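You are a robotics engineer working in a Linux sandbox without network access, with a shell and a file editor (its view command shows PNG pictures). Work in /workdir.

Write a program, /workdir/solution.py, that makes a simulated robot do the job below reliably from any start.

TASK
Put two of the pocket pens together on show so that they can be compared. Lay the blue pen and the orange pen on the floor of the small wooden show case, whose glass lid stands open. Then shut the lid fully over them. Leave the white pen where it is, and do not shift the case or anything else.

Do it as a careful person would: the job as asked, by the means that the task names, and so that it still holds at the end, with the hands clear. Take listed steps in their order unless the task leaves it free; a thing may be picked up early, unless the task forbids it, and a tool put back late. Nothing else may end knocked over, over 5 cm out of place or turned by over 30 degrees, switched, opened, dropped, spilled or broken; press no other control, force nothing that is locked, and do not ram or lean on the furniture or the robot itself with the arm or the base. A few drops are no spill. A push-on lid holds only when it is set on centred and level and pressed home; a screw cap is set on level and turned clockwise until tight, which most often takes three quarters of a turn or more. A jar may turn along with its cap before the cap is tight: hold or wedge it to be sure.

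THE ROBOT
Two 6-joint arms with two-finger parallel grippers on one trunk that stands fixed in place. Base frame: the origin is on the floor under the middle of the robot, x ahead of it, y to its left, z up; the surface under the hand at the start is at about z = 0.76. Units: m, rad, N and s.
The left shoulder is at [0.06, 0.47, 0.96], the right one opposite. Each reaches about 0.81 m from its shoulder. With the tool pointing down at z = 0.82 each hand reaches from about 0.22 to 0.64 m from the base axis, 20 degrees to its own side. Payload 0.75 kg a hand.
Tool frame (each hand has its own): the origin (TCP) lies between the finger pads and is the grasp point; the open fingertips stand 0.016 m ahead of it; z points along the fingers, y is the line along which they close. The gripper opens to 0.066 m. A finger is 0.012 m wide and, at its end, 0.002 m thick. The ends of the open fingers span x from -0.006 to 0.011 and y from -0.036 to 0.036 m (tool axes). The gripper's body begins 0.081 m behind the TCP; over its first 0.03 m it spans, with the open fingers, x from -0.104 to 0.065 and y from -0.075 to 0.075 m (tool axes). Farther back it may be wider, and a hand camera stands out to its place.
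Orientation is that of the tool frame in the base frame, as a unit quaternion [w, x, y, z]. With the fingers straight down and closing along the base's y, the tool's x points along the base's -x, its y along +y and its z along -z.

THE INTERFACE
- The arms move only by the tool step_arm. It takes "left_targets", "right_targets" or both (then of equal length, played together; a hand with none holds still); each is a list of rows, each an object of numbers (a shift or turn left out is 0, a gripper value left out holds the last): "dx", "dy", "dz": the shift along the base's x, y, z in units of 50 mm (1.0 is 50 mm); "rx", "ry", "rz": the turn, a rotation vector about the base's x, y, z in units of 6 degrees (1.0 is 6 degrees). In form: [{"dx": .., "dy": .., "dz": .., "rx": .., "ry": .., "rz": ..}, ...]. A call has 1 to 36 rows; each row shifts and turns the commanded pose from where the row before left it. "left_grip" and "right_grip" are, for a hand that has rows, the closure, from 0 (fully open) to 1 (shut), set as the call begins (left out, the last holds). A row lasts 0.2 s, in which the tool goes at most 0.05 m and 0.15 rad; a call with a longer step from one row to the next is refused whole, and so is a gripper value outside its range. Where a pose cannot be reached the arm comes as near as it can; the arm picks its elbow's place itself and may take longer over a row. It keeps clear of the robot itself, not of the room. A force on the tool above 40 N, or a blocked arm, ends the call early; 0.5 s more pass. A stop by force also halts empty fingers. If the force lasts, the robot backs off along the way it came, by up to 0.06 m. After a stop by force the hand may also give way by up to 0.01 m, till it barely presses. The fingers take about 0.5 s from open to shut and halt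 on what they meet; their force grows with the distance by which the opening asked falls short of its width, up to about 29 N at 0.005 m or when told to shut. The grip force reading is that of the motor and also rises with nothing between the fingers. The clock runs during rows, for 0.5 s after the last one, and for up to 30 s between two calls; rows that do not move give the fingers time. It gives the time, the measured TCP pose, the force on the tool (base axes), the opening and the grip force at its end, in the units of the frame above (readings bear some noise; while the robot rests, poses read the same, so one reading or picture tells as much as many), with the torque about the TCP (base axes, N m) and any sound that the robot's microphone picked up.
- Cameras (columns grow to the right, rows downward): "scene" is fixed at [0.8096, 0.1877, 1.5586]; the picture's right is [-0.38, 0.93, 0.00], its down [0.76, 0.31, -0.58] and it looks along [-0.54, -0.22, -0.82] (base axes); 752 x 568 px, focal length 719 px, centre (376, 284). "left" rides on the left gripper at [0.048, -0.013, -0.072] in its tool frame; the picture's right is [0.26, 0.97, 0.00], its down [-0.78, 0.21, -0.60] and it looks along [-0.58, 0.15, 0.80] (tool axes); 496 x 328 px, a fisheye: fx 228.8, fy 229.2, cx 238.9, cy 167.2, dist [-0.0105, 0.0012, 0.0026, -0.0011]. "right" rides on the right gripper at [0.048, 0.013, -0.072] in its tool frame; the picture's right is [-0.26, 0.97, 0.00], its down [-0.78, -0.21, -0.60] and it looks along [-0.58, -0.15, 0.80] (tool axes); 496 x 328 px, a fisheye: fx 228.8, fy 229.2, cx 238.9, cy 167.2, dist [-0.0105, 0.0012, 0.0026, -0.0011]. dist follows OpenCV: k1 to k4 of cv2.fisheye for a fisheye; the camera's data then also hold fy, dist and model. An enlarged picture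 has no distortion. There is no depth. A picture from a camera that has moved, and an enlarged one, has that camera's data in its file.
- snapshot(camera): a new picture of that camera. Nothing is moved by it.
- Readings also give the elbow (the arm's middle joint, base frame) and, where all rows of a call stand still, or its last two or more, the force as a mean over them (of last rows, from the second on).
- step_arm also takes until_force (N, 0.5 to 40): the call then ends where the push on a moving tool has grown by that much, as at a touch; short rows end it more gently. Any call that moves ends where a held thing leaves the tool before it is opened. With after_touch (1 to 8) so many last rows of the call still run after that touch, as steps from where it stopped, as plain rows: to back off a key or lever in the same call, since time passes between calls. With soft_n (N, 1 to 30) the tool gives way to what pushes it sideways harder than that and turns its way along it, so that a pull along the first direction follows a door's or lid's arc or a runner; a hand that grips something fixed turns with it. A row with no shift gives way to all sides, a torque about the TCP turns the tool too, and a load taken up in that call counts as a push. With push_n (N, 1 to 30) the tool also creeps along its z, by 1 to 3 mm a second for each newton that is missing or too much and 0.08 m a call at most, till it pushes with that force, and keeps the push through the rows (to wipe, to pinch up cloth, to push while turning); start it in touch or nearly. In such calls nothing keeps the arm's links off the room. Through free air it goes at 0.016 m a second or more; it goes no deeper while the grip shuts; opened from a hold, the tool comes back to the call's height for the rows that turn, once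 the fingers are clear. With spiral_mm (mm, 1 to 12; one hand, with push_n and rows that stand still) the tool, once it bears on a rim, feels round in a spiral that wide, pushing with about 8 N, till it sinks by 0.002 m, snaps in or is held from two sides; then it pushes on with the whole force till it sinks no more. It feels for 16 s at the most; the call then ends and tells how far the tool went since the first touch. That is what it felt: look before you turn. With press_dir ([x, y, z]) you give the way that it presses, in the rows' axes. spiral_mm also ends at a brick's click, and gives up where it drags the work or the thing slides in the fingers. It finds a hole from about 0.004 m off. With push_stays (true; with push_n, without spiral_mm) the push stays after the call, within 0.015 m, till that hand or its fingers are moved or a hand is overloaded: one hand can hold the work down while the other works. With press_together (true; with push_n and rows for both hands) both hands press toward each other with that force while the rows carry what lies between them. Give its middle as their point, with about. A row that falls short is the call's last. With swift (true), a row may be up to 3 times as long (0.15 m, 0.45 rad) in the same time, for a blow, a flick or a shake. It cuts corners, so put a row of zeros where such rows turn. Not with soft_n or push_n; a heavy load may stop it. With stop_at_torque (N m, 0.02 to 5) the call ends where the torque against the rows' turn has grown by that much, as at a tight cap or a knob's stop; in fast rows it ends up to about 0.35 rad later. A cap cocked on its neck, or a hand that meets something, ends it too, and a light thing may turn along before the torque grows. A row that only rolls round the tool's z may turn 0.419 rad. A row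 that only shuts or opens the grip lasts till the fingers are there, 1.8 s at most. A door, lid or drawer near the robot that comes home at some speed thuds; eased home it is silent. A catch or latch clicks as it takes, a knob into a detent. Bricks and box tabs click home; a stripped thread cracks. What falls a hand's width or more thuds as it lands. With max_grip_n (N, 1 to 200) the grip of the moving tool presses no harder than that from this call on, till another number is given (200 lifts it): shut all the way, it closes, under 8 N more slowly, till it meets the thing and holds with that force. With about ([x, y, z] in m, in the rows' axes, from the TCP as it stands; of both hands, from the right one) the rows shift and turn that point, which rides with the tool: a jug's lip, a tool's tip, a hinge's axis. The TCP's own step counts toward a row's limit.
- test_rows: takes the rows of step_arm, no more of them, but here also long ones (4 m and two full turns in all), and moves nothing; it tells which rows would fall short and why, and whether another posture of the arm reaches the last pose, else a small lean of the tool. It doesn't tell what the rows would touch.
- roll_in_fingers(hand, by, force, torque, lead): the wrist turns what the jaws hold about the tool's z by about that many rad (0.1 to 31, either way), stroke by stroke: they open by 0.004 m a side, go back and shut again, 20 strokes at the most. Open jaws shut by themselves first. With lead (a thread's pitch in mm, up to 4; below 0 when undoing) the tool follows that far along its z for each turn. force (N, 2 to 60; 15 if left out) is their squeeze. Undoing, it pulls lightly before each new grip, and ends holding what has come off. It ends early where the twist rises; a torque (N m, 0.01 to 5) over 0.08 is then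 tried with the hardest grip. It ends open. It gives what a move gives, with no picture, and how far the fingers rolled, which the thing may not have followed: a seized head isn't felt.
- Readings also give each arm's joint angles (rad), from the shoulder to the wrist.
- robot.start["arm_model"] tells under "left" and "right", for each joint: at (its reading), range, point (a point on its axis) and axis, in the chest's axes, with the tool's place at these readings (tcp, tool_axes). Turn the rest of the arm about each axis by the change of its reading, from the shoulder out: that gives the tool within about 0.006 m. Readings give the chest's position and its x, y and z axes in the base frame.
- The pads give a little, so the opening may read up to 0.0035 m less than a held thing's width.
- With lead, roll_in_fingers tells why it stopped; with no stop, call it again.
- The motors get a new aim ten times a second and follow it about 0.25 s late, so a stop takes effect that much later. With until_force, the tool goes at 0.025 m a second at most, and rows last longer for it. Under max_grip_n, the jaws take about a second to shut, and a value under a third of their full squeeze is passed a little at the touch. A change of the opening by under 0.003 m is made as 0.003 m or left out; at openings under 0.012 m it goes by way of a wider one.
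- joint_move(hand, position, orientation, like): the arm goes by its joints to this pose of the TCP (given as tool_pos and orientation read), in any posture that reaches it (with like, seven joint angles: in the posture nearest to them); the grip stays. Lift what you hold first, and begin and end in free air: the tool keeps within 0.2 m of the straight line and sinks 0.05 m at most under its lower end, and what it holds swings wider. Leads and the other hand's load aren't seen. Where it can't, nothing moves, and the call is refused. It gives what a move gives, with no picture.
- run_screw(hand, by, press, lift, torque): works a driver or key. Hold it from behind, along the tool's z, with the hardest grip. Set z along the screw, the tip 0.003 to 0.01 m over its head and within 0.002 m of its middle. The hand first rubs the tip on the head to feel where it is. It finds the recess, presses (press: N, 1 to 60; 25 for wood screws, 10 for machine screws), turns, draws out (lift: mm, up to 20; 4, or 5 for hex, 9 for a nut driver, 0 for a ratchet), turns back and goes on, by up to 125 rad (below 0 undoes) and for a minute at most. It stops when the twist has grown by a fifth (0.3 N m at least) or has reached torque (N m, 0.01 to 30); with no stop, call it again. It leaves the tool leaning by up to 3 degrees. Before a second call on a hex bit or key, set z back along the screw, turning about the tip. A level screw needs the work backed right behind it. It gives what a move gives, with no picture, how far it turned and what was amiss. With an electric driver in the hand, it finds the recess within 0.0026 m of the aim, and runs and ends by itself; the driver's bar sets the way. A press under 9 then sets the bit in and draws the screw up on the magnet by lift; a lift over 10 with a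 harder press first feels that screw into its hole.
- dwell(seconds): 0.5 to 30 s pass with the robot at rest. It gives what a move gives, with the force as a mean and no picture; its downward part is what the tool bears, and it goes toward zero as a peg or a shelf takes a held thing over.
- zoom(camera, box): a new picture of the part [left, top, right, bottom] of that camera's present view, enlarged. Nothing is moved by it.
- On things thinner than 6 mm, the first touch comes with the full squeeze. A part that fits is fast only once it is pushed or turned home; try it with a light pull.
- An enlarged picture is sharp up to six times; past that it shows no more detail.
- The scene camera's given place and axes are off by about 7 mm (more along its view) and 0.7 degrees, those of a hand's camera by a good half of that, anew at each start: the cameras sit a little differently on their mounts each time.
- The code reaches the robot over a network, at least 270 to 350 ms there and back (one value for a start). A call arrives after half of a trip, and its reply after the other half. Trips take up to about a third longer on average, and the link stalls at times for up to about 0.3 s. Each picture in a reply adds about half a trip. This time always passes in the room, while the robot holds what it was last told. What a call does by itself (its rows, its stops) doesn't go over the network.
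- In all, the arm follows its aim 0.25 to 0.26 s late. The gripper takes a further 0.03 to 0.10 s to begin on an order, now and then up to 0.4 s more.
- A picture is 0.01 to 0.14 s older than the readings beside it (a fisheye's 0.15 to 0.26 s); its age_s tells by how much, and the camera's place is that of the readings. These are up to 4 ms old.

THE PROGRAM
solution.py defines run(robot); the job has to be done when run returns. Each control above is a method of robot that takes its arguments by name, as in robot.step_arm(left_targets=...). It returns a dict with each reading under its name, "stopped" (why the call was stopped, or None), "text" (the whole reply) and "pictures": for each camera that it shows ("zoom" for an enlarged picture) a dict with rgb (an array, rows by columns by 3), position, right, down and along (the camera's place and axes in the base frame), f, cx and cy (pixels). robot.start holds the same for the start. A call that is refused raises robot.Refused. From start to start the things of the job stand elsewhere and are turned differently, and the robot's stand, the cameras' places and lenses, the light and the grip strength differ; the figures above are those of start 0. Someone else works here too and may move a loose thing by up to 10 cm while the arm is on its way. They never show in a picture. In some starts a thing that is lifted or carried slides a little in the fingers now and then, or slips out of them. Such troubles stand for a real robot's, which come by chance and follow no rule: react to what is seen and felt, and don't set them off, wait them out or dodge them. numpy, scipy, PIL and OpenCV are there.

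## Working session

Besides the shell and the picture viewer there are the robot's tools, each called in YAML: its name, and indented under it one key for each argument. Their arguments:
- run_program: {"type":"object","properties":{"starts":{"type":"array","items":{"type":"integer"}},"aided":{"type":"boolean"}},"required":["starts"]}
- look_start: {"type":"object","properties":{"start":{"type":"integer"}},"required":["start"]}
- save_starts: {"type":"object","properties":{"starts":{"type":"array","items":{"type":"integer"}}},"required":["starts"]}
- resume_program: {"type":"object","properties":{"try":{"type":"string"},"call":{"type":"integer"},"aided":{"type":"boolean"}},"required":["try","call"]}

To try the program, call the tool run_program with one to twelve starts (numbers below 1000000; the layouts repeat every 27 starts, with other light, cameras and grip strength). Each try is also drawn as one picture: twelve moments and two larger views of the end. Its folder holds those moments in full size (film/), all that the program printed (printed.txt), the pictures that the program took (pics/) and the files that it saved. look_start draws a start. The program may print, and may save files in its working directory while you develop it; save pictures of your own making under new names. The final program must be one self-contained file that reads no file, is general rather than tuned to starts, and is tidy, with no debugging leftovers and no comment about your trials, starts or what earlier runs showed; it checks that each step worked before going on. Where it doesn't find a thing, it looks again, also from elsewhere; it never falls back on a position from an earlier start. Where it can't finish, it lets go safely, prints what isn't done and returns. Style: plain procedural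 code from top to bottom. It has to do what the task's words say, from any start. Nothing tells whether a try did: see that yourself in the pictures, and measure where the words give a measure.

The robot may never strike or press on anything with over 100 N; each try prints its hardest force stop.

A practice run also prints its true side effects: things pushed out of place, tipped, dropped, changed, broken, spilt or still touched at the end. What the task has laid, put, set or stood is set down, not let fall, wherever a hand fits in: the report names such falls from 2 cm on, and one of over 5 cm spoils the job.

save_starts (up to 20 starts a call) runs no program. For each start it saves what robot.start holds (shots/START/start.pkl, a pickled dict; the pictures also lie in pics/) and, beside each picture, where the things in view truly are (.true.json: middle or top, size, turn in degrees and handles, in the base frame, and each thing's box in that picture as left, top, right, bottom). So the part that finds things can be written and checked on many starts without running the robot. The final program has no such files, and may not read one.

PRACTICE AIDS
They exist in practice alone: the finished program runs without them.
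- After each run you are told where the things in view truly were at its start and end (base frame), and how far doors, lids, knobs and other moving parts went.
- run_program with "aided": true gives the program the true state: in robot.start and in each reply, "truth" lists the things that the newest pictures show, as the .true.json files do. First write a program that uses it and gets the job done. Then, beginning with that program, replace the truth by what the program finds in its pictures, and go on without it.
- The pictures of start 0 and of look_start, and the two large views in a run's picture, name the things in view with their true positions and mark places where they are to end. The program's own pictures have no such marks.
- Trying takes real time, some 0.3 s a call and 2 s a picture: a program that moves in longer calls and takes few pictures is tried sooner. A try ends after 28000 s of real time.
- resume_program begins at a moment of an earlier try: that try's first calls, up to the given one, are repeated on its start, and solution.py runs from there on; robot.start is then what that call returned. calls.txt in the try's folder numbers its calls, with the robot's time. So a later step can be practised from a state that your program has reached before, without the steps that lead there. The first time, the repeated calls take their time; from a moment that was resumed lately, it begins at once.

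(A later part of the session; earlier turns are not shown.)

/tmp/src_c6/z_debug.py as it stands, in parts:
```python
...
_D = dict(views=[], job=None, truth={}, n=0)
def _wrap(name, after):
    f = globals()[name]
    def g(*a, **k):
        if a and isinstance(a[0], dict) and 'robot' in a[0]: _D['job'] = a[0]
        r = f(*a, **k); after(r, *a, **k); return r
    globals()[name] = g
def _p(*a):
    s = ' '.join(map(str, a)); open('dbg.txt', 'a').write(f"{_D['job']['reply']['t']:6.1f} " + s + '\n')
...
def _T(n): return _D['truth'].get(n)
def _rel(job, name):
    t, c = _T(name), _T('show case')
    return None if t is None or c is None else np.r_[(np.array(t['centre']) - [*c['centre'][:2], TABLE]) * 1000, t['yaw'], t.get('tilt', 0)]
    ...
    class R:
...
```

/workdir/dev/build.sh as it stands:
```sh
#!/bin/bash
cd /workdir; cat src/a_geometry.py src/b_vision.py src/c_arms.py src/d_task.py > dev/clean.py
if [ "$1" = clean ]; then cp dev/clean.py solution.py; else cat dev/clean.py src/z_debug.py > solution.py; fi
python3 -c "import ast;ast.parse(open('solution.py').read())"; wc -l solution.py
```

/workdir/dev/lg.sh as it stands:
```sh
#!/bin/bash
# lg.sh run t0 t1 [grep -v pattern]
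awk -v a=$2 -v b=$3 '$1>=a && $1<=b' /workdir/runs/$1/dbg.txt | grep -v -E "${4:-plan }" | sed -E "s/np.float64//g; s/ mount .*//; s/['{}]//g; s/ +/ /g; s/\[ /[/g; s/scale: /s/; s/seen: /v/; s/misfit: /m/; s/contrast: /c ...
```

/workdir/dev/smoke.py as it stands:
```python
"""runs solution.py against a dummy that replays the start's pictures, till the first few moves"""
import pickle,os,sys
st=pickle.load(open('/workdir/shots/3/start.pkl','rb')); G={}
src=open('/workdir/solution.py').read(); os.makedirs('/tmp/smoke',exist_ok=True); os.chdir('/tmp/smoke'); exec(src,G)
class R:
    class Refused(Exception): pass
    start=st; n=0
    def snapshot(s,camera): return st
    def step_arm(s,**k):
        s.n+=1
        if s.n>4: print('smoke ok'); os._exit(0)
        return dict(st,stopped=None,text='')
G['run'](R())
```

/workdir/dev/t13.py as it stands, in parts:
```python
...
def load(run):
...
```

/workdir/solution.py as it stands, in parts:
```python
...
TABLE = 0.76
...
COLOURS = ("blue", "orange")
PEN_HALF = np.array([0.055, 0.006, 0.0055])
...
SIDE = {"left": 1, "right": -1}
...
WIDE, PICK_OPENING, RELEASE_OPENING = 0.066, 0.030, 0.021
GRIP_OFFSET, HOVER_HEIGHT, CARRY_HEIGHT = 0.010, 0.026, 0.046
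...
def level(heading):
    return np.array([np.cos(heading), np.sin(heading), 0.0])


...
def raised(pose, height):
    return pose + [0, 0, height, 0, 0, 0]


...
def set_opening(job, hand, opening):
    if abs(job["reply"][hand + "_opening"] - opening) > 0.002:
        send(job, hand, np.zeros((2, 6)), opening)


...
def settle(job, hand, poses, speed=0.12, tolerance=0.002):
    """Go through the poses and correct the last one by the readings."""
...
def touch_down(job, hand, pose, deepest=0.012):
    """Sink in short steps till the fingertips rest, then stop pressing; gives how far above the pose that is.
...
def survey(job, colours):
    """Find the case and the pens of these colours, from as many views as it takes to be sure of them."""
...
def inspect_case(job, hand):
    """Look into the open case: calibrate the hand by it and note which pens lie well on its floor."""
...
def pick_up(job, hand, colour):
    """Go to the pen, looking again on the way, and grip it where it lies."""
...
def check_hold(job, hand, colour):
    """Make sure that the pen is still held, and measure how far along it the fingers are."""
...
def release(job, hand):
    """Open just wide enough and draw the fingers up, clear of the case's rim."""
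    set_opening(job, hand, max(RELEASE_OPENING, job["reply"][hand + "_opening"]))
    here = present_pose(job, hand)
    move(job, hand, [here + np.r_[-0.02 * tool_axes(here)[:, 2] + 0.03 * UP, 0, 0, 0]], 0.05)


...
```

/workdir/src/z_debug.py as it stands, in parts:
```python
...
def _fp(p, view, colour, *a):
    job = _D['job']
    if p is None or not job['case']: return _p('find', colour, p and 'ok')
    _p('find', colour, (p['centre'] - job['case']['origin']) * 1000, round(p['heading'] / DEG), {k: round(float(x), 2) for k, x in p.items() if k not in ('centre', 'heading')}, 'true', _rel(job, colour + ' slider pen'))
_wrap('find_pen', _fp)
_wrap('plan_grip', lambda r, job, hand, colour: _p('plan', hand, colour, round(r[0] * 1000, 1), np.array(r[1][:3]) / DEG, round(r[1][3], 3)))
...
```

View /workdir/dev/m1.png

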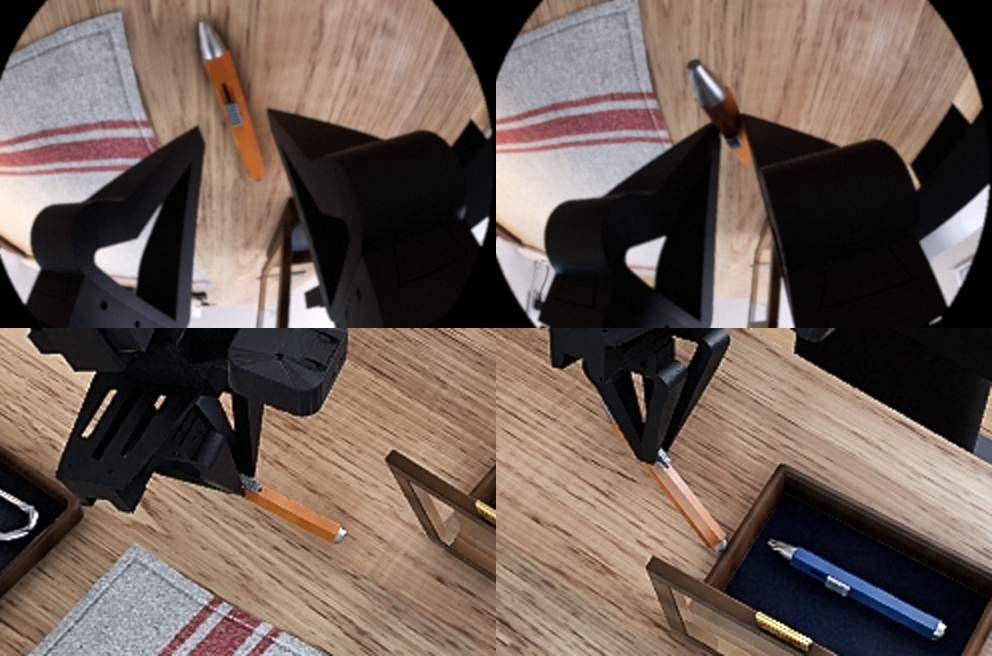

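```bash
cd /workdir && cat > dev/t42.py <<'E'
import re,glob,numpy as np,sys
n=0; tl=[]
for f in sorted(glob.glob('runs/0[012][0-9]_start*/dbg.txt')):
    if f.split('/')[1]<sys.argv[1]: continue
    ev=[]
    for l in open(f):
        m=re.search(r"hold (\S+) (\S+) est \[([^\]]*)\] true \[([^\]]*)\]",l)
        if m:
            t=np.array(m[4].split(),float); e=np.array(m[3].split(),float); n+=1; tl.append(t[4])
            if abs(t[4])>3 or t[2]-e[2]<-8: ev.append(f"{l.split()[0]} off{m[1]} tip{m[2]} z{t[2]:.0f}/{e[2]:.0f} tilt{t[4]:.0f}")
        if 'left the tool' in l and 'STOPPED' in l: ev.append(l.split()[0]+' OUT '+l.split()[5])
        if 'slipped out' in l: ev.append(l.split()[0]+' slipped')
    if ev: print(f.split('/')[1],ev)
print(n,np.percentile(np.abs(tl),[50,90,99]))
E
python3 dev/t42.py 000; grep -h -m3 '"name": "orange slider pen"' -A14 shots/3/pics/*scene.true.json 2>/dev/null | head -5; python3 -c "
import pickle
st,c=pickle.load(open('runs/016_start3/calls.pkl','rb'))
print([t for t in st['truth'] if 'orange' in t['name']][0])"
```

```text
010_start22 ['150.6 OUT 8']
011_start10 ['48.7 off10.6 tip1.0 z40/44 tilt13', '96.9 off7.3 tip-1.0 z41/50 tilt3', '104.9 off8.3 tip-1.0 z39/45 tilt30']
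011_start12 ['108.1 off12.1 tip-1.0 z47/46 tilt22']
011_start14 ['36.2 off9.4 tip-1.0 z46/45 tilt4', '45.0 off8.4 tip-1.0 z43/43 tilt27', '106.9 off12.2 tip1.0 z42/45 tilt18', '169.8 off6.7 tip1.0 z46/50 tilt60', '178.5 off7.7 tip1.0 z43/46 tilt34']
011_start24 ['52.1 off9.2 tip-1.0 z40/42 tilt25', '110.1 off15.1 tip1.0 z43/43 tilt7', '122.9 off16.1 tip1.0 z46/47 tilt19']
011_start5 ['98.2 off10.9 tip-1.0 z45/45 tilt4', '105.0 off11.9 tip-1.0 z43/45 tilt28']
011_start9 ['109.1 off11.3 tip1.0 z45/45 tilt24', '179.2 off7.4 tip1.0 z44/44 tilt4', '184.2 off7.4 tip1.0 z46/46 tilt13']
013_start16 ['89.4 off-0.5 tip1.0 z58/44 tilt72', '94.3 off0.5 tip1.0 z56/44 tilt72', '151.1 OUT 9', '197.9 off9.6 tip-1.0 z43/42 tilt111', '207.0 off9.6 tip-1.0 z43/44 tilt131']
013_start17 ['46.7 off10.0 tip-1.0 z41/42 tilt27']
013_start18 ['190.9 off8.6 tip-1.0 z47/45 tilt4', '193.8 off7.6 tip-1.0 z46/44 tilt4', '238.8 off-0.3 tip-1.0 z45/48 tilt9', '243.4 off0.7 tip-1.0 z41/44 tilt20', '312.4 off7.4 tip-1.0 z43/44 tilt114', '318.8 off8.4 tip-1.0 z43/44 tilt125', '322.1 OUT 3', '389.5 off9.7 tip-1.0 z43/44 tilt9']
013_start20 ['101.9 off10.3 tip1.0 z47/47 tilt87', '107.2 off10.3 tip1.0 z42/43 tilt87', '172.3 off12.3 tip1.0 z43/45 tilt25']
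015_start17 ['36.7 off11.3 tip-1.0 z42/42 tilt27']
016_start12 ['112.0 off10.0 tip1.0 z44/45 tilt112', '118.3 off10.0 tip1.0 z44/43 tilt109', '184.2 off10.4 tip-1.0 z49/47 tilt22']
016_start15 ['126.9 off11.1 tip-1.0 z45/45 tilt89', '132.9 off11.1 tip-1.0 z43/43 tilt88', '196.9 off10.5 tip-1.0 z45/46 tilt17']
016_start3 ['208.6 OUT 5', '327.2 off2.8 tip-1.0 z59/47 tilt139', '333.2 off0.8 tip-1.0 z55/44 tilt141', '465.8 off12.2 tip1.0 z45/43 tilt177', '468.8 off12.2 tip1.0 z46/44 tilt177']
016_start33 ['155.6 off10.1 tip-1.0 z55/44 tilt17', '161.4 off10.1 tip-1.0 z53/43 tilt17', '203.5 off11.9 tip1.0 z45/46 tilt5', '209.6 off11.9 tip1.0 z43/44 tilt4']
016_start36 ['177.0 off8.6 tip1.0 z45/48 tilt60', '183.8 off9.6 tip1.0 z46/47 tilt87']
017_start12 ['155.5 off11.7 tip1.0 z58/54 tilt151', '165.6 off11.7 tip1.0 z56/50 tilt148', '229.8 off11.2 tip-1.0 z56/54 tilt25']
017_start21 ['42.4 off10.0 tip-1.0 z47/52 tilt27', '151.9 off11.7 tip-1.0 z55/54 tilt100', '157.9 off18.7 tip-1.0 z50/53 tilt104', '162.0 off17.7 tip-1.0 z54/54 tilt104']
017_start25 ['91.5 off-7.3 tip-1.0 z52/56 tilt123', '99.3 off-6.3 tip-1.0 z45/52 tilt144', '160.3 off9.5 tip-1.0 z51/50 tilt111', '168.2 off9.5 tip-1.0 z51/51 tilt112', '234.4 off7.8 tip1.0 z54/55 tilt23']
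017_start26 ['34.9 off8.2 tip1.0 z53/56 tilt4', '44.0 off7.2 tip1.0 z51/51 tilt5', '93.4 OUT 6', '132.3 off7.3 tip1.0 z53/53 tilt112', '140.8 off9.3 tip1.0 z50/54 tilt65']
017_start3 ['142.6 off9.0 tip-1.0 z50/54 tilt111', '150.3 off11.0 tip-1.0 z47/51 tilt90']
020_start0 ['101.0 off2.5 tip1.0 z49/52 tilt31', '103.9 off2.5 tip1.0 z50/53 tilt31', '167.9 off9.9 tip1.0 z54/55 tilt26']
020_start1 ['57.9 off10.2 tip-1.0 z55/56 tilt4', '65.7 off9.2 tip-1.0 z51/51 tilt4', '199.6 off5.9 tip1.0 z52/55 tilt25']
020_start10 ['157.1 OUT 5', '193.9 off8.7 tip-1.0 z51/55 tilt74', '202.3 off7.7 tip-1.0 z53/55 tilt116']
020_start12 ['37.1 off11.1 tip1.0 z53/55 tilt6', '48.0 off11.1 tip1.0 z47/49 tilt9', '108.3 off12.2 tip-1.0 z53/54 tilt4', '116.5 off14.2 tip-1.0 z56/55 tilt21']
020_start6 ['50.5 off7.6 tip1.0 z51/51 tilt31', '134.0 off10.9 tip1.0 z53/55 tilt19']
020_start9 ['172.3 off11.8 tip1.0 z53/54 tilt23']
021_start1 ['55.1 off9.2 tip-1.0 z49/51 tilt6', '62.7 off7.2 tip-1.0 z51/51 tilt5', '154.0 off12.6 tip1.0 z50/54 tilt22']
021_start14 ['43.2 off8.1 tip-1.0 z54/53 tilt5', '50.7 off8.1 tip-1.0 z51/51 tilt7', '115.5 off9.3 tip1.0 z52/56 tilt5', '125.9 off10.3 tip1.0 z50/53 tilt19']
021_start5 ['37.9 off9.4 tip1.0 z51/50 tilt5', '46.8 off9.4 tip1.0 z51/53 tilt6', '118.4 off13.2 tip-1.0 z53/55 tilt27']
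021_start9 ['44.8 off11.7 tip1.0 z51/53 tilt4', '126.5 off10.5 tip1.0 z55/55 tilt25']
139 [  9.   112.   167.12]
{"time_s": 0.0, "things": [{"name": "blue slider pen", "centre": [0.531, 0.163, 0.765], "size": [0.108, 0.012, 0.011], "yaw": -6.0, "tilt": 0, "foot_top_z": [0.76, 0.771], "box": [286, 486, 381, 512]}, {"name": "show case floor", "top": [0.478, 0.0, 0.766], "size": [0.128, 0.094], "yaw": -90.0}, {"name": "orange slider pen", "centre": [0.44, -0.211, 0.765], "size": [0.108, 0.012, 0.011], "yaw": -93.0, "tilt": 0, "foot_top_z": [0.76, 0.771], "box": [310, 191, 333, 255]}, {"name": "show case lid", "centre": [0.549, 0.0, 0.843], "handles": [[0.56, 0.0, 0.905]], "moves": "turns", "axis": [0.0, 1.0, 0.0], "pivot": [0.535, 0.0, 0.786], "now": 100.0, "shut_open": [0.0, 100.0], "box": [243, 276, 307, 423]}, {"name": "orange pen thumb slider", "centre": [0.439, -0.221, 0.772], "handles": [[0.44, -0.219, 0.774]], "moves": "slides", "axis": [-0.06, -1.0, 0.0], "now": 0.0, "shut_open": [0.0, 0.008], "box": [316, 207, 322, 219]}, {"name": "white slider pen", "centre": [0.476, 0.24, 0.765], "size": [0.108, 0.012, 0.011], "yaw": 0.0, "tilt": 0, "foot_top_z": [0.76, 0.771], "box": [354, 532, 449, 568]}, {"name": "show case", "centre": [0.478, 0.0, 0.773], "size": [0.146, 0.112, 0.026], "yaw": -90.0, "tilt": 0, "foot_top_z": [0.76, 0.786], "box": [278, 294, 399, 428]}, {"name": "white pen thumb slider", "centre": [0.486, 0.24, 0.772], "handles": [[0.484, 0.24, 0.774]], "moves": "slides", "axis": [1.0, 0.0, 0.0], "now": 0.0, "shut_open": [0.0, 0.008], "box": [380, 548, 402, 559]}, {"name": "blue pen thumb slider", "centre": [0.541, 0.162, 0.772], "handles": [[0.539, 0.162, 0.774]], "moves": "slides", "axis": [0.99, -0.11, 0.0], "now": 0.0, "shut_open": [0.0, 0.008], "box": [312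, 496, 333, 504]}]}
{'name': 'orange slider pen', 'centre': [0.44, -0.211, 0.765], 'size': [0.108, 0.012, 0.011], 'yaw': -93.0, 'tilt': 0, 'foot_top_z': [0.76, 0.771]}
```

```bash
cd /workdir && cat > dev/t43.py <<'E'
import glob,numpy as np,sys,pickle
allp=[]
for f in sorted(glob.glob('runs/0[012][0-9]_start*/calls.pkl')):
    if f.split('/')[1]<sys.argv[1]: continue
    st,calls=pickle.load(open(f,'rb')); ev=[]; R=st
    for n,k,r in calls:
        if 't' in r and 'left_opening' in r: R=r
        if n!='snapshot' or k['camera']=='scene': continue
        h=k['camera']
        if not 0.004<R[h+'_opening']<0.017: continue
        for t in r.get('truth') or []:
            if t['name'] in('blue slider pen','orange slider pen') and t['centre'][2]>0.776 and np.linalg.norm(np.array(t['centre'])-R[h+'_tool_pos'])<0.07:
                a,b=t['foot_top_z']; p=np.degrees(np.arcsin(np.clip((b-a-0.012)/0.108,0,1))); allp.append(p)
                if p>5: ev.append(f"{R['t']:.0f}{h[0]} p{p:.0f} foot{(a-.76)*1000:.0f} g{R[h+'_grasp_force']:.0f}")
    if ev: print(f.split('/')[1],ev)
print(len(allp),np.percentile(allp,[50,90,95,99]).round(1))
E
python3 dev/t43.py 000; dev/build.sh
```

```text
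010_start0 ['98r p8 foot23 g29']
010_start22 ['93r p11 foot20 g27']
011_start14 ['107r p9 foot28 g26']
013_start16 ['89l p15 foot38 g33', '94l p16 foot35 g33']
013_start18 ['191r p38 foot3 g33', '194r p38 foot3 g33']
016_start3 ['327l p16 foot38 g33', '333l p17 foot34 g32']
016_start33 ['156r p16 foot34 g29', '161r p16 foot32 g30']
184 [ 1.1  3.2  8.4 20.2]
1236 solution.py
```

run_program:
  starts: [131,127]
  aided: true

```text
start 131: the program ran to its end; ended at 170 s after 88 calls; force stops 0; side effects: none; picture: runs/023_start131/film.png
truly, at the start (base frame, m): blue slider pen middle [0.368, 0.202, 0.765], turned -140.0 degrees; show case floor top [0.33, 0.027, 0.766], turned -90.0 degrees; orange slider pen middle [0.432, -0.13, 0.765], turned -74.0 degrees; show case lid middle [0.401, 0.027, 0.843], turned to 100.0 degrees (shut 0.0, open 100.0); orange pen thumb slider middle [0.435, -0.14, 0.772], slid to 0.0 (shut 0.0, open 0.008); show case middle [0.33, 0.027, 0.773], turned -90.0 degrees; blue pen thumb slider middle [0.36, 0.196, 0.772], slid to 0.0 (shut 0.0, open 0.008); white pen thumb slider middle [0.338, 0.267, 0.772], slid to 0.0 (shut 0.0, open 0.008); white slider pen middle [0.328, 0.267, 0.765], turned 0.0 degrees; carabiner gate middle [0.506, -0.28, 0.767], turned to -0.0 degrees (shut 0.0, open 32.0); steel carabiner middle [0.519, -0.279, 0.767], turned -82.0 degrees; capsule cap middle [0.52, -0.347, 0.802], turned -90.0 degrees; pill capsule middle [0.52, -0.347, 0.782], turned -90.0 degrees; felt tray middle [0.565, -0.332, 0.768], turned -90.0 degrees; yellow fob light middle [0.517, -0.389, 0.768], turned -29.0 degrees
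truly, at the end (base frame, m): blue slider pen middle [0.315, 0.023, 0.771], turned -90.0 degrees; show case floor top [0.33, 0.027, 0.766], turned -90.0 degrees; orange slider pen middle [0.355, 0.029, 0.771], turned -90.0 degrees; show case lid middle [0.33, 0.027, 0.79], turned to -0.0 degrees (shut 0.0, open 100.0); white pen thumb slider middle [0.338, 0.267, 0.772], slid to 0.0 (shut 0.0, open 0.008); white slider pen middle [0.328, 0.267, 0.765], turned 0.0 degrees; capsule cap middle [0.52, -0.347, 0.802], turned -90.0 degrees; pill capsule middle [0.52, -0.347, 0.782], turned -90.0 degrees; yellow fob light middle [0.517, -0.389, 0.768], turned -29.0 degrees; carabiner gate middle [0.506, -0.28, 0.767], turned to -0.0 degrees (shut 0.0, open 32.0); steel carabiner middle [0.519, -0.279, 0.767], turned -82.0 degrees; felt tray middle [0.565, -0.332, 0.768], turned -90.0 degrees; brass whistle middle [0.59, -0.399, 0.769], turned -6.0 degrees; test pad middle [0.562, -0.518, 0.764], turned -93.0 degrees; show case middle [0.33, 0.027, 0.773], turned -90.0 degrees; orange pen thumb slider middle [0.349, 0.018, 0.775], slid to 0.0 (shut 0.0, open 0.008)
truly, parts that move: show case lid turns from 0 (shut) to 100 (open) degrees: 100 at the start, -0 to 100 on the way, -0 at the end; orange pen thumb slider slides from 0 (shut) to 8 (open) mm: 0 at the start, 0 to 0.1 on the way, 0 at the end; blue pen thumb slider slides from 0 (shut) to 8 (open) mm: 0 at the start, 0 to 0 on the way, 0 at the end; white pen thumb slider slides from 0 (shut) to 8 (open) mm: 0 at the start, 0 to 0 on the way, 0 at the end; carabiner gate turns from 0 (shut) to 32 (open) degrees: -0 at the start, -0 to -0 on the way, -0 at the end
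Both pens lie in the case and its lid is shut.

start 127: the program ran to its end; ended at 230 s after 129 calls; force stops 0; side effects: none; picture: runs/023_start127/film.png
truly, at the start (base frame, m): blue slider pen middle [0.472, 0.243, 0.765], turned -80.0 degrees; show case floor top [0.38, 0.112, 0.766], turned -90.0 degrees; orange slider pen middle [0.455, -0.026, 0.765], turned -9.0 degrees; show case lid middle [0.451, 0.112, 0.843], turned to 100.0 degrees (shut 0.0, open 100.0); orange pen thumb slider middle [0.465, -0.027, 0.772], slid to 0.0 (shut 0.0, open 0.008); show case middle [0.38, 0.112, 0.773], turned -90.0 degrees; white pen thumb slider middle [0.388, 0.352, 0.772], slid to 0.0 (shut 0.0, open 0.008); white slider pen middle [0.378, 0.352, 0.765], turned 0.0 degrees; blue pen thumb slider middle [0.473, 0.233, 0.772], slid to 0.0 (shut 0.0, open 0.008); tare key middle [0.576, 0.416, 0.777], slid to -0.0 (shut 0.0, open 0.002); steel carabiner middle [0.569, -0.329, 0.767], turned -82.0 degrees; scale power key middle [0.58, 0.484, 0.777], slid to -0.0 (shut 0.0, open 0.002); capsule cap middle [0.57, -0.397, 0.802], turned -90.0 degrees
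truly, at the end (base frame, m): blue slider pen middle [0.364, 0.109, 0.771], turned -91.0 degrees; show case floor top [0.379, 0.112, 0.766], turned -90.0 degrees; orange slider pen middle [0.398, 0.114, 0.771], turned 90.0 degrees; show case lid middle [0.378, 0.112, 0.79], turned to -0.0 degrees (shut 0.0, open 100.0); white slider pen middle [0.378, 0.352, 0.765], turned 0.0 degrees; capsule cap middle [0.57, -0.397, 0.802], turned -90.0 degrees; pill capsule middle [0.57, -0.397, 0.782], turned -90.0 degrees; orange pen thumb slider middle [0.393, 0.124, 0.775], slid to 0.0 (shut 0.0, open 0.008); steel carabiner middle [0.569, -0.329, 0.767], turned -82.0 degrees; tare key middle [0.576, 0.416, 0.777], slid to -0.0 (shut 0.0, open 0.002); show case middle [0.379, 0.112, 0.773], turned -90.0 degrees; blue pen thumb slider middle [0.364, 0.098, 0.778], slid to 0.0 (shut 0.0, open 0.008); yellow fob light middle [0.567, -0.439, 0.768], turned -29.0 degrees; scale power key middle [0.58, 0.484, 0.777], slid to -0.0 (shut 0.0, open 0.002); felt tray middle [0.615, -0.382, 0.768], turned -90.0 degrees; pocket scale middle [0.622, 0.448, 0.769], turned -93.0 degrees
truly, parts that move: show case lid turns from 0 (shut) to 100 (open) degrees: 100 at the start, -0 to 100 on the way, -0 at the end; orange pen thumb slider slides from 0 (shut) to 8 (open) mm: 0 at the start, 0 to 0 on the way, 0 at the end; white pen thumb slider slides from 0 (shut) to 8 (open) mm: 0 at the start, 0 to 0 on the way, 0 at the end; blue pen thumb slider slides from 0 (shut) to 8 (open) mm: 0 at the start, 0 to 0 on the way, 0 at the end; tare key slides from 0 (shut) to 2 (open) mm: -0 at the start, -0 to -0 on the way, -0 at the end; scale power key slides from 0 (shut) to 2 (open) mm: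 -0 at the start, -0 to -0 on the way, -0 at the end; lifting lever turns from 0 (shut) to 38 (open) degrees: -0 at the start, -0 to -0 on the way, -0 at the end; gauge plunger slides from 0 (shut) to 30 (open) mm: -0 at the start, -0 to -0 on the way, -0 at the end
Trying again: there is no clear way for the left hand
Both pens lie in the case and its lid is shut.
```

```bash
cd /workdir && grep -n -E "check_hold|hold |PRINT" runs/016_start3/dbg.txt | cut -c1-150 | head -12; cat dev/mv.py; dev/lg.sh 023_start127 14 75 "plan |view" | grep -E "PRINT|hold|picked|touch|move l [2-9]|calib" | cut -c1-150
```

```text
36:  44.3 PRINT Trying again: staged drop
60:  78.8 PRINT Trying again: the fingers missed the blue pen
108: 136.2 PRINT Trying again: the right hand can't get at the blue pen
147: 179.9 PRINT Trying again: the right hand can't get at the blue pen
173: 211.1 PRINT Trying again: the right arm was stopped: stopped in row 5 (right hand): the held thing left the tool; the commanded pose is now the m
236: 288.2 PRINT Trying again: the blue pen has moved
277: 327.2 view 20 left ['check_hold', 'lay_in_case'] mount 58 [-1.3  4.3  0.5]
278: 327.2 hold 2.8 -1.0 est [ 50.3 117.6  46.8] true [ 53. 110.  59. -81. 139.]
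282: 333.2 view 21 left ['check_hold', 'lay_in_case'] mount 58 [-1.3  4.3  0.5]
283: 333.2 hold 0.8 -1.0 est [-20.8   3.1  43.9] true [-21.  -7.  55. -96. 141.]
330: 392.4 view 26 right ['check_hold', 'lay_in_case'] mount 57 [-2.8 -0.5  4.2]
331: 392.4 hold 10.1 -1.0 est [ -41.9 -222.6   46.3] true [ -47. -218.   45.  -94.    1.]
import pickle,sys,numpy as np,cv2
sys.path.insert(0,'dev'); from mont import mont
exec(open('dev/clean.py').read())
ims=[];lab=[]
for spec in sys.argv[3:]:
    run,_,ids=spec.partition(':'); V=pickle.load(open(f'runs/{run}/views.pkl','rb'))
    for i in ([int(a) for a in ids.split(',')] if ids else range(len(V))):
        d=V[i]; v=d['view']; im=v['rgb'].copy(); m=picture_mask(v,d['arm']['mount'],d['reply'][d['hand']+'_opening'])
        e=cv2.morphologyEx(m.astype(np.uint8),cv2.MORPH_GRADIENT,np.ones((2,2),np.uint8))>0; im[e]=(im[e]*.5+[0,100,0]).astype(np.uint8)
        ims.append(im); lab.append(f"{run[4:]} {i} {d['hand'][0]} {d['tag'][0]}")
mont(ims,'dev/m1.png',int(sys.argv[1]),float(sys.argv[2]),lab)
 32.8 touch -1.4
 34.3 picked [465.4 255.6 776.8] [-79.4 29.9 0.1]
 37.6 hold 8.0 1.0 est [86.7 132.6 48.5] true [92. 130. 50. -80. 2.]
 37.6 PRINT Trying again: there is no clear way for the left hand
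 53.4 touch 0.1
 64.9 calibrate True [0.4 3.9 1.6] [-1.6 1. 2.3]
 69.7 move l 2 [464.4 327.1 845.5] [-78.4 15. 0. ] err [-1.5 -1.1 1.3] [0.2 0.6 -0.3] F [-15.5, 3.8, 0.3] op 0.066 
```

```bash
cd /workdir && cat > dev/t44.py <<'E'
import glob,numpy as np,sys,pickle
rows=[]
for f in sorted(glob.glob('runs/0[012][0-9]_start*/calls.pkl')):
    if f.split('/')[1]<'010': continue
    st,calls=pickle.load(open(f,'rb')); T={}
    for i,(n,k,r) in enumerate(calls):
        for t in r.get('truth') or []: T[t['name']]=t
        for h in('left','right'):
            if k.get(h+'_grip')==1 and 0.008<r[h+'_opening']<0.017:
                pens=[t for q,t in T.items() if q in('blue slider pen','orange slider pen')]
                if not pens: continue
                t=min(pens,key=lambda t:np.linalg.norm(np.array(t['centre'])-r[h+'_tool_pos']))
                ev='';ops=[]
                for j,(n2,k2,r2) in enumerate(calls[i+1:i+14]):
                    if h+'_grip' in k2: break
                    if n2=='step_arm': ops.append(r2[h+'_opening'])
                    if r2.get('stopped') and 'left the tool' in r2['stopped']:
                        ev=f"OUT call+{j+1} row{r2['stopped'].split()[3]} dz{(r2[h+'_tool_pos'][2]-r[h+'_tool_pos'][2])*1000:.0f} dt{r2['t']-r['t']:.1f}"; break
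                rows.append((f.split('/')[1],r['t'],h,t['name'][:6],r[h+'_opening'],r[h+'_grasp_force'],t['tilt'],ev,ops[:3]))
for h in('left','right'):
    R=[r for r in rows if r[2]==h]; print(h,len(R),np.percentile([r[4] for r in R],[0,10,50,90,100]),sum(bool(r[7]) for r in R))
for r in rows:
    if r[7] or (r[0],r[2]) in(('010_start0','right'),('010_start22','right'),('011_start14','right')): print(r)
E
python3 dev/t44.py; for r in 010_start22 013_start16 013_start18 016_start3 017_start26 020_start10; do echo $r $(grep -B12 'STOPPED.*left the tool' runs/$r/dbg.txt | grep -E 'touch|picked' | cut -c1-70); done; grep -l "left the tool\|slipped" runs/*/printed.txt | tr '\n' ' '
```

```text
left 63 [0.0095  0.01016 0.0109  0.0112  0.0137 ] 0
right 59 [0.0091 0.0097 0.011  0.0112 0.0134] 6
('010_start0', 95.7, 'right', 'orange', 0.0109, 29.5, 2, '', [0.0096, 0.0096, 0.0096])
('010_start22', 90.9, 'right', 'orange', 0.0111, 27.2, 4, '', [0.0096, 0.0096, 0.0096])
('010_start22', 148.7, 'right', 'orange', 0.0111, 26.5, 62, 'OUT call+3 row8 dz152 dt5.8', [0.0111, 0.0])
('010_start22', 236.3, 'right', 'orange', 0.0111, 27.2, 60, '', [0.0111, 0.0099, 0.0099])
('011_start14', 97.6, 'right', 'orange', 0.011, 24.3, 2, '', [0.011, 0.011, 0.011])
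('011_start14', 167.9, 'right', 'orange', 0.011, 24.8, 59, '', [0.011, 0.011, 0.011])
('013_start16', 149.2, 'right', 'orange', 0.0109, 33.0, 3, 'OUT call+4 row9 dz38 dt7.0', [0.0109, 0.0])
('013_start18', 310.5, 'right', 'orange', 0.0108, 33.0, 114, 'OUT call+9 row3 dz5 dt13.4', [0.0108, 0.0108, 0.0108])
('016_start3', 208.6, 'right', 'blue s', 0.0096, 33.2, 41, 'OUT call+1 row5 dz35 dt2.5', [0.0])
('017_start26', 93.4, 'right', 'orange', 0.011, 20.8, 2, 'OUT call+1 row6 dz44 dt2.4', [0.0])
('020_start10', 157.1, 'right', 'orange', 0.011, 29.3, 5, 'OUT call+1 row5 dz39 dt2.1', [0.0])
010_start22 147.2 touch -3.1 148.7 picked {'lean': np.float64(0.384544947086793), 'offset': np.flo
013_start16 147.8 touch -0.8 149.2 picked [ 455.3 -202.9 777.2] [90.6 5.2 -0.2]
013_start18 310.5 picked [408.4 -93. 786.3] [37.7 15.2 -9.8]
016_start3 207.1 touch 2.9 208.6 picked [472.5 39.2 807.8] [ 83.4 29.9 -10. ]
017_start26 92.0 touch 0.6 93.4 picked [ 487. -181.3 779.5] [29.5 14.9 0.6]
020_start10 155.7 touch 5.4 157.1 picked [ 492.7 -183.8 783.5] [123.1 15.2 -1.1]
runs/010_start22/printed.txt runs/013_start16/printed.txt runs/013_start18/printed.txt runs/016_start3/printed.txt runs/017_start26/printed.txt runs/020_start10/printed.txt runs/022_start131/printed.txt 
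```

```bash
cd /workdir && python3 - <<'E'
import sys; sys.path.insert(0,'dev'); from ed import *
sub('z',"""'true', _rel(job, colour + ' slider pen'))
_wrap('check_hold', _ch)""","""'true', _rel(job, colour + ' slider pen'), 'pitch', _pitch(colour), 'op', job['reply'][hand + '_opening'])
def _pitch(colour):
    t = _T(colour + ' slider pen')
    return t and round(float(np.degrees(np.arcsin(np.clip((t['foot_top_z'][1] - t['foot_top_z'][0] - 0.012) / 0.108, 0, 1)))))
_wrap('check_hold', _ch)""")
E
cat > dev/mklift.py <<'E'
"""dev only: repeated lifts"""
open('solution.py','a').write('''
MOST_STEPS = 12
def next_step(job):
    global GRIP_OFFSET
    i = _D['n']; _D['n'] += 1
    first = int(job['robot'].start['left_tool_pos'][0] * 1e4) % 2
    colour = COLOURS[(i // 6 + first) % 2]; hand = 'left' if colour == 'blue' else 'right'
    if not job['case'] or colour not in job['pens']: survey(job, [colour])
    if not job[hand]['calibrated'] or job['hand'] != hand: job['hand'] = hand; inspect_case(job, hand)
    GRIP_OFFSET = [0.01, 0.0, 0.022][i % 3]
    _p('CYCLE', i, hand, GRIP_OFFSET)
    pick_up(job, hand, colour)
    hold = job[hand]['hold']; check_hold(job, hand, colour)
    up = raised(hold['pose'], CARRY_HEIGHT)
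    settle(job, hand, [up], 0.05, 0.003); check_hold(job, hand, colour)
    away = up + [0, SIDE[hand] * 0.08, 0, 0, 0, 0]
    settle(job, hand, [away, up], 0.06, 0.003); check_hold(job, hand, colour)
    touch_down(job, hand, hold['pose']); del job[hand]['hold']
    job['pens'][colour] = dict(centre=np.r_[hold['pose'][:2] + hold['offset'] * level(hold['pose'][3])[:2], TABLE + PEN_HALF[2]], heading=hold['pose'][3])
    release(job, hand); set_opening(job, hand, WIDE)
''')
E
dev/build.sh && python3 dev/mklift.py && python3 -u dev/smoke.py 2>&1 | tail -3
```

```text
1239 solution.py
smoke ok
```

run_program:
  starts: [131,26,10,16]
  aided: true

```text
start 131: the program ran to its end; ended at 584 s after 364 calls; force stops 0; side effects: none; picture: runs/024_start131/film.png
truly, at the start (base frame, m): blue slider pen middle [0.368, 0.202, 0.765], turned -140.0 degrees; show case floor top [0.33, 0.027, 0.766], turned -90.0 degrees; orange slider pen middle [0.432, -0.13, 0.765], turned -74.0 degrees; show case lid middle [0.401, 0.027, 0.843], turned to 100.0 degrees (shut 0.0, open 100.0); orange pen thumb slider middle [0.435, -0.14, 0.772], slid to 0.0 (shut 0.0, open 0.008); show case middle [0.33, 0.027, 0.773], turned -90.0 degrees; blue pen thumb slider middle [0.36, 0.196, 0.772], slid to 0.0 (shut 0.0, open 0.008); white pen thumb slider middle [0.338, 0.267, 0.772], slid to 0.0 (shut 0.0, open 0.008); white slider pen middle [0.328, 0.267, 0.765], turned 0.0 degrees; carabiner gate middle [0.506, -0.28, 0.767], turned to -0.0 degrees (shut 0.0, open 32.0); steel carabiner middle [0.519, -0.279, 0.767], turned -82.0 degrees; capsule cap middle [0.52, -0.347, 0.802], turned -90.0 degrees; pill capsule middle [0.52, -0.347, 0.782], turned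 -90.0 degrees; felt tray middle [0.565, -0.332, 0.768], turned -90.0 degrees; yellow fob light middle [0.517, -0.389, 0.768], turned -29.0 degrees
truly, at the end (base frame, m): blue slider pen middle [0.387, 0.196, 0.766], turned -153.0 degrees; show case floor top [0.33, 0.027, 0.766], turned -90.0 degrees; orange slider pen middle [0.431, -0.124, 0.766], turned -79.0 degrees; show case lid middle [0.401, 0.027, 0.843], turned to 100.0 degrees (shut 0.0, open 100.0); white pen thumb slider middle [0.338, 0.267, 0.772], slid to 0.0 (shut 0.0, open 0.008); white slider pen middle [0.328, 0.267, 0.765], turned 0.0 degrees; capsule cap middle [0.52, -0.347, 0.802], turned -90.0 degrees; blue pen thumb slider middle [0.375, 0.197, 0.763], slid to 0.0 (shut 0.0, open 0.008); pill capsule middle [0.52, -0.347, 0.782], turned -90.0 degrees; yellow fob light middle [0.517, -0.389, 0.768], turned -29.0 degrees; carabiner gate middle [0.506, -0.28, 0.767], turned to -0.0 degrees (shut 0.0, open 32.0); steel carabiner middle [0.519, -0.279, 0.767], turned -82.0 degrees; felt tray middle [0.565, -0.332, 0.768], turned -90.0 degrees; orange pen thumb slider middle [0.439, -0.133, 0.763], slid to -0.0 (shut 0.0, open 0.008); brass whistle middle [0.59, -0.399, 0.769], turned -6.0 degrees; test pad middle [0.562, -0.518, 0.764], turned -93.0 degrees
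truly, parts that move: show case lid turns from 0 (shut) to 100 (open) degrees: 100 at the start, 100 to 100 on the way, 100 at the end; orange pen thumb slider slides from 0 (shut) to 8 (open) mm: 0 at the start, 0 to 0 on the way, -0 at the end; blue pen thumb slider slides from 0 (shut) to 8 (open) mm: 0 at the start, 0 to 0 on the way, 0 at the end; white pen thumb slider slides from 0 (shut) to 8 (open) mm: 0 at the start, 0 to 0 on the way, 0 at the end; carabiner gate turns from 0 (shut) to 32 (open) degrees: -0 at the start, -0 to -0 on the way, -0 at the end
Trying again: the left arm was stopped: stopped in row 6 (left hand): the held thing left the tool; the commanded pose is now the measured one
Not done: the blue pen is not on the case's floor; the orange pen is not on the case's floor; the lid is not shut

start 26: the program ran to its end; ended at 532 s after 358 calls; force stops 0; side effects: none; picture: runs/024_start26/film.png
truly, at the start (base frame, m): blue slider pen middle [0.418, 0.199, 0.765], turned 1.0 degrees; show case floor top [0.43, 0.035, 0.766], turned -90.0 degrees; orange slider pen middle [0.501, -0.192, 0.765], turned 30.0 degrees; show case lid middle [0.501, 0.035, 0.843], turned to 100.0 degrees (shut 0.0, open 100.0); blue pen thumb slider middle [0.428, 0.199, 0.772], slid to 0.0 (shut 0.0, open 0.008); white pen thumb slider middle [0.438, 0.275, 0.772], slid to 0.0 (shut 0.0, open 0.008); white slider pen middle [0.428, 0.275, 0.765], turned 0.0 degrees; show case middle [0.43, 0.035, 0.773], turned -90.0 degrees; orange pen thumb slider middle [0.51, -0.187, 0.772], slid to 0.0 (shut 0.0, open 0.008)
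truly, at the end (base frame, m): blue slider pen middle [0.416, 0.199, 0.765], turned 1.0 degrees; show case floor top [0.43, 0.035, 0.766], turned -90.0 degrees; orange slider pen middle [0.509, -0.171, 0.766], turned 20.0 degrees; show case lid middle [0.501, 0.035, 0.843], turned to 100.0 degrees (shut 0.0, open 100.0); white pen thumb slider middle [0.438, 0.275, 0.772], slid to 0.0 (shut 0.0, open 0.008); white slider pen middle [0.428, 0.275, 0.765], turned 0.0 degrees; blue pen thumb slider middle [0.426, 0.194, 0.769], slid to 0.0 (shut 0.0, open 0.008); orange pen thumb slider middle [0.52, -0.173, 0.763], slid to 0.0 (shut 0.0, open 0.008); capsule cap middle [0.62, -0.247, 0.802], turned -90.0 degrees; yellow fob light middle [0.617, -0.289, 0.768], turned -29.0 degrees; pill capsule middle [0.62, -0.247, 0.782], turned -90.0 degrees; show case middle [0.43, 0.035, 0.773], turned -90.0 degrees; test pad middle [0.662, -0.418, 0.764], turned -93.0 degrees; carabiner gate middle [0.606, -0.18, 0.767], turned to -0.0 degrees (shut 0.0, open 32.0); steel carabiner middle [0.619, -0.179, 0.767], turned -82.0 degrees; tare key middle [0.626, 0.566, 0.777], slid to -0.0 (shut 0.0, open 0.002)
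truly, parts that move: show case lid turns from 0 (shut) to 100 (open) degrees: 100 at the start, 100 to 100 on the way, 100 at the end; blue pen thumb slider slides from 0 (shut) to 8 (open) mm: 0 at the start, 0 to 0 on the way, 0 at the end; white pen thumb slider slides from 0 (shut) to 8 (open) mm: 0 at the start, 0 to 0 on the way, 0 at the end; orange pen thumb slider slides from 0 (shut) to 8 (open) mm: 0 at the start, 0 to 0 on the way, 0 at the end; carabiner gate turns from 0 (shut) to 32 (open) degrees: -0 at the start, -0 to -0 on the way, -0 at the end; tare key slides from 0 (shut) to 2 (open) mm: -0 at the start, -0 to -0 on the way, -0 at the end; turntable key slides from 0 (shut) to 2 (open) mm: -0 at the start, -0 to -0 on the way, -0 at the end; fob light button slides from 0 (shut) to 2 (open) mm: -0 at the start, -0 to -0 on the way, -0 at the end
Trying again: the right arm was stopped: stopped in row 6 (right hand): the held thing left the tool; the commanded pose is now the measured one
Not done: the blue pen is not on the case's floor; the orange pen is not on the case's floor; the lid is not shut

start 10: the program ran to its end; ended at 510 s after 354 calls; force stops 0; side effects: orange slider pen was let fall 5 cm into its place; picture: runs/024_start10/film.png
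truly, at the start (base frame, m): blue slider pen middle [0.313, 0.161, 0.765], turned -10.0 degrees; show case floor top [0.38, 0.024, 0.766], turned -90.0 degrees; orange slider pen middle [0.473, -0.147, 0.765], turned -57.0 degrees; show case lid middle [0.451, 0.024, 0.843], turned to 100.0 degrees (shut 0.0, open 100.0); blue pen thumb slider middle [0.323, 0.16, 0.772], slid to 0.0 (shut 0.0, open 0.008); white pen thumb slider middle [0.388, 0.264, 0.772], slid to 0.0 (shut 0.0, open 0.008); white slider pen middle [0.378, 0.264, 0.765], turned 0.0 degrees; show case middle [0.38, 0.024, 0.773], turned -90.0 degrees; orange pen thumb slider middle [0.479, -0.156, 0.772], slid to 0.0 (shut 0.0, open 0.008); pocket scale middle [0.622, 0.248, 0.769], turned -93.0 degrees
truly, at the end (base frame, m): blue slider pen middle [0.318, 0.152, 0.765], turned -8.0 degrees; show case floor top [0.38, 0.024, 0.766], turned -90.0 degrees; orange slider pen middle [0.465, -0.229, 0.766], turned -50.0 degrees; show case lid middle [0.451, 0.024, 0.843], turned to 100.0 degrees (shut 0.0, open 100.0); white pen thumb slider middle [0.388, 0.264, 0.772], slid to 0.0 (shut 0.0, open 0.008); white slider pen middle [0.378, 0.264, 0.765], turned 0.0 degrees; blue pen thumb slider middle [0.329, 0.156, 0.769], slid to 0.0 (shut 0.0, open 0.008); digital caliper middle [0.582, 0.491, 0.763], turned -88.0 degrees; caliper slider middle [0.589, 0.565, 0.767], slid to -0.0 (shut 0.0, open 0.15); steel carabiner middle [0.569, -0.529, 0.767], turned -82.0 degrees; pocket scale middle [0.622, 0.248, 0.769], turned -93.0 degrees
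truly, parts that move: show case lid turns from 0 (shut) to 100 (open) degrees: 100 at the start, 100 to 100 on the way, 100 at the end; blue pen thumb slider slides from 0 (shut) to 8 (open) mm: 0 at the start, 0 to 0.2 on the way, 0 at the end; white pen thumb slider slides from 0 (shut) to 8 (open) mm: 0 at the start, 0 to 0 on the way, 0 at the end; orange pen thumb slider slides from 0 (shut) to 8 (open) mm: 0 at the start, 0 to 0 on the way, 0 at the end; caliper slider slides from 0 (shut) to 150 (open) mm: -0 at the start, -0 to -0 on the way, -0 at the end; turntable key slides from 0 (shut) to 2 (open) mm: -0 at the start, -0 to -0 on the way, -0 at the end; tare key slides from 0 (shut) to 2 (open) mm: -0 at the start, -0 to -0 on the way, -0 at the end
Trying again: the right arm was stopped: stopped in row 5 (right hand): the held thing left the tool; the commanded pose is now the measured one
Trying again: the right arm was stopped: stopped in row 8 (right hand): the held thing left the tool; the commanded pose is now the measured one
Not done: the blue pen is not on the case's floor; the orange pen is not on the case's floor; the lid is not shut

start 16: the program ran to its end; ended at 589 s after 368 calls; force stops 0; side effects: none; picture: runs/024_start16/film.png
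truly, at the start (base frame, m): blue slider pen middle [0.333, 0.14, 0.765], turned -159.0 degrees; show case floor top [0.38, 0.026, 0.766], turned -90.0 degrees; orange slider pen middle [0.453, -0.192, 0.765], turned -90.0 degrees; show case lid middle [0.451, 0.026, 0.843], turned to 100.0 degrees (shut 0.0, open 100.0); orange pen thumb slider middle [0.453, -0.202, 0.772], slid to 0.0 (shut 0.0, open 0.008); blue pen thumb slider middle [0.323, 0.136, 0.772], slid to 0.0 (shut 0.0, open 0.008); show case middle [0.38, 0.026, 0.773], turned -90.0 degrees; white pen thumb slider middle [0.388, 0.266, 0.772], slid to 0.0 (shut 0.0, open 0.008); white slider pen middle [0.378, 0.266, 0.765], turned 0.0 degrees; capsule cap middle [0.57, -0.297, 0.802], turned -90.0 degrees; steel carabiner middle [0.569, -0.229, 0.767], turned -82.0 degrees; pill capsule middle [0.57, -0.297, 0.782], turned -90.0 degrees; yellow fob light middle [0.567, -0.339, 0.768], turned -29.0 degrees; felt tray middle [0.615, -0.282, 0.768], turned -90.0 degrees; brass whistle middle [0.64, -0.349, 0.769], turned -6.0 degrees
truly, at the end (base frame, m): blue slider pen middle [0.356, 0.114, 0.766], turned 172.0 degrees; show case floor top [0.38, 0.026, 0.766], turned -90.0 degrees; orange slider pen middle [0.459, -0.189, 0.765], turned -95.0 degrees; show case lid middle [0.451, 0.026, 0.843], turned to 100.0 degrees (shut 0.0, open 100.0); white pen thumb slider middle [0.388, 0.266, 0.772], slid to 0.0 (shut 0.0, open 0.008); white slider pen middle [0.378, 0.266, 0.765], turned 0.0 degrees; orange pen thumb slider middle [0.464, -0.2, 0.769], slid to 0.0 (shut 0.0, open 0.008); capsule cap middle [0.57, -0.297, 0.802], turned -90.0 degrees; pill capsule middle [0.57, -0.297, 0.782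], turned -90.0 degrees; yellow fob light middle [0.567, -0.339, 0.768], turned -29.0 degrees; steel carabiner middle [0.569, -0.229, 0.767], turned -82.0 degrees; felt tray middle [0.615, -0.282, 0.768], turned -90.0 degrees; test pad middle [0.612, -0.468, 0.764], turned -93.0 degrees; brass whistle middle [0.64, -0.349, 0.769], turned -6.0 degrees; show case middle [0.38, 0.026, 0.773], turned -90.0 degrees
truly, parts that move: show case lid turns from 0 (shut) to 100 (open) degrees: 100 at the start, 100 to 100 on the way, 100 at the end; orange pen thumb slider slides from 0 (shut) to 8 (open) mm: 0 at the start, 0 to 0.1 on the way, 0 at the end; blue pen thumb slider slides from 0 (shut) to 8 (open) mm: 0 at the start, 0 to 0 on the way, -0 at the end; white pen thumb slider slides from 0 (shut) to 8 (open) mm: 0 at the start, 0 to 0 on the way, 0 at the end; turntable platter turns from 0 (shut) to 360 (open) degrees: -0 at the start, -0 to -0 on the way, -0 at the end; carabiner gate turns from 0 (shut) to 32 (open) degrees: -0 at the start, -0 to -0 on the way, -0 at the end; fob light button slides from 0 (shut) to 2 (open) mm: -0 at the start, -0 to -0 on the way, -0 at the end; turntable key slides from 0 (shut) to 2 (open) mm: -0 at the start, -0 to -0 on the way, -0 at the end
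Trying again: the left arm was stopped: stopped in row 5 (left hand): the held thing left the tool; the commanded pose is now the measured one
Trying again: the fingers missed the blue pen
Not done: the blue pen is not on the case's floor; the orange pen is not on the case's floor; the lid is not shut
```

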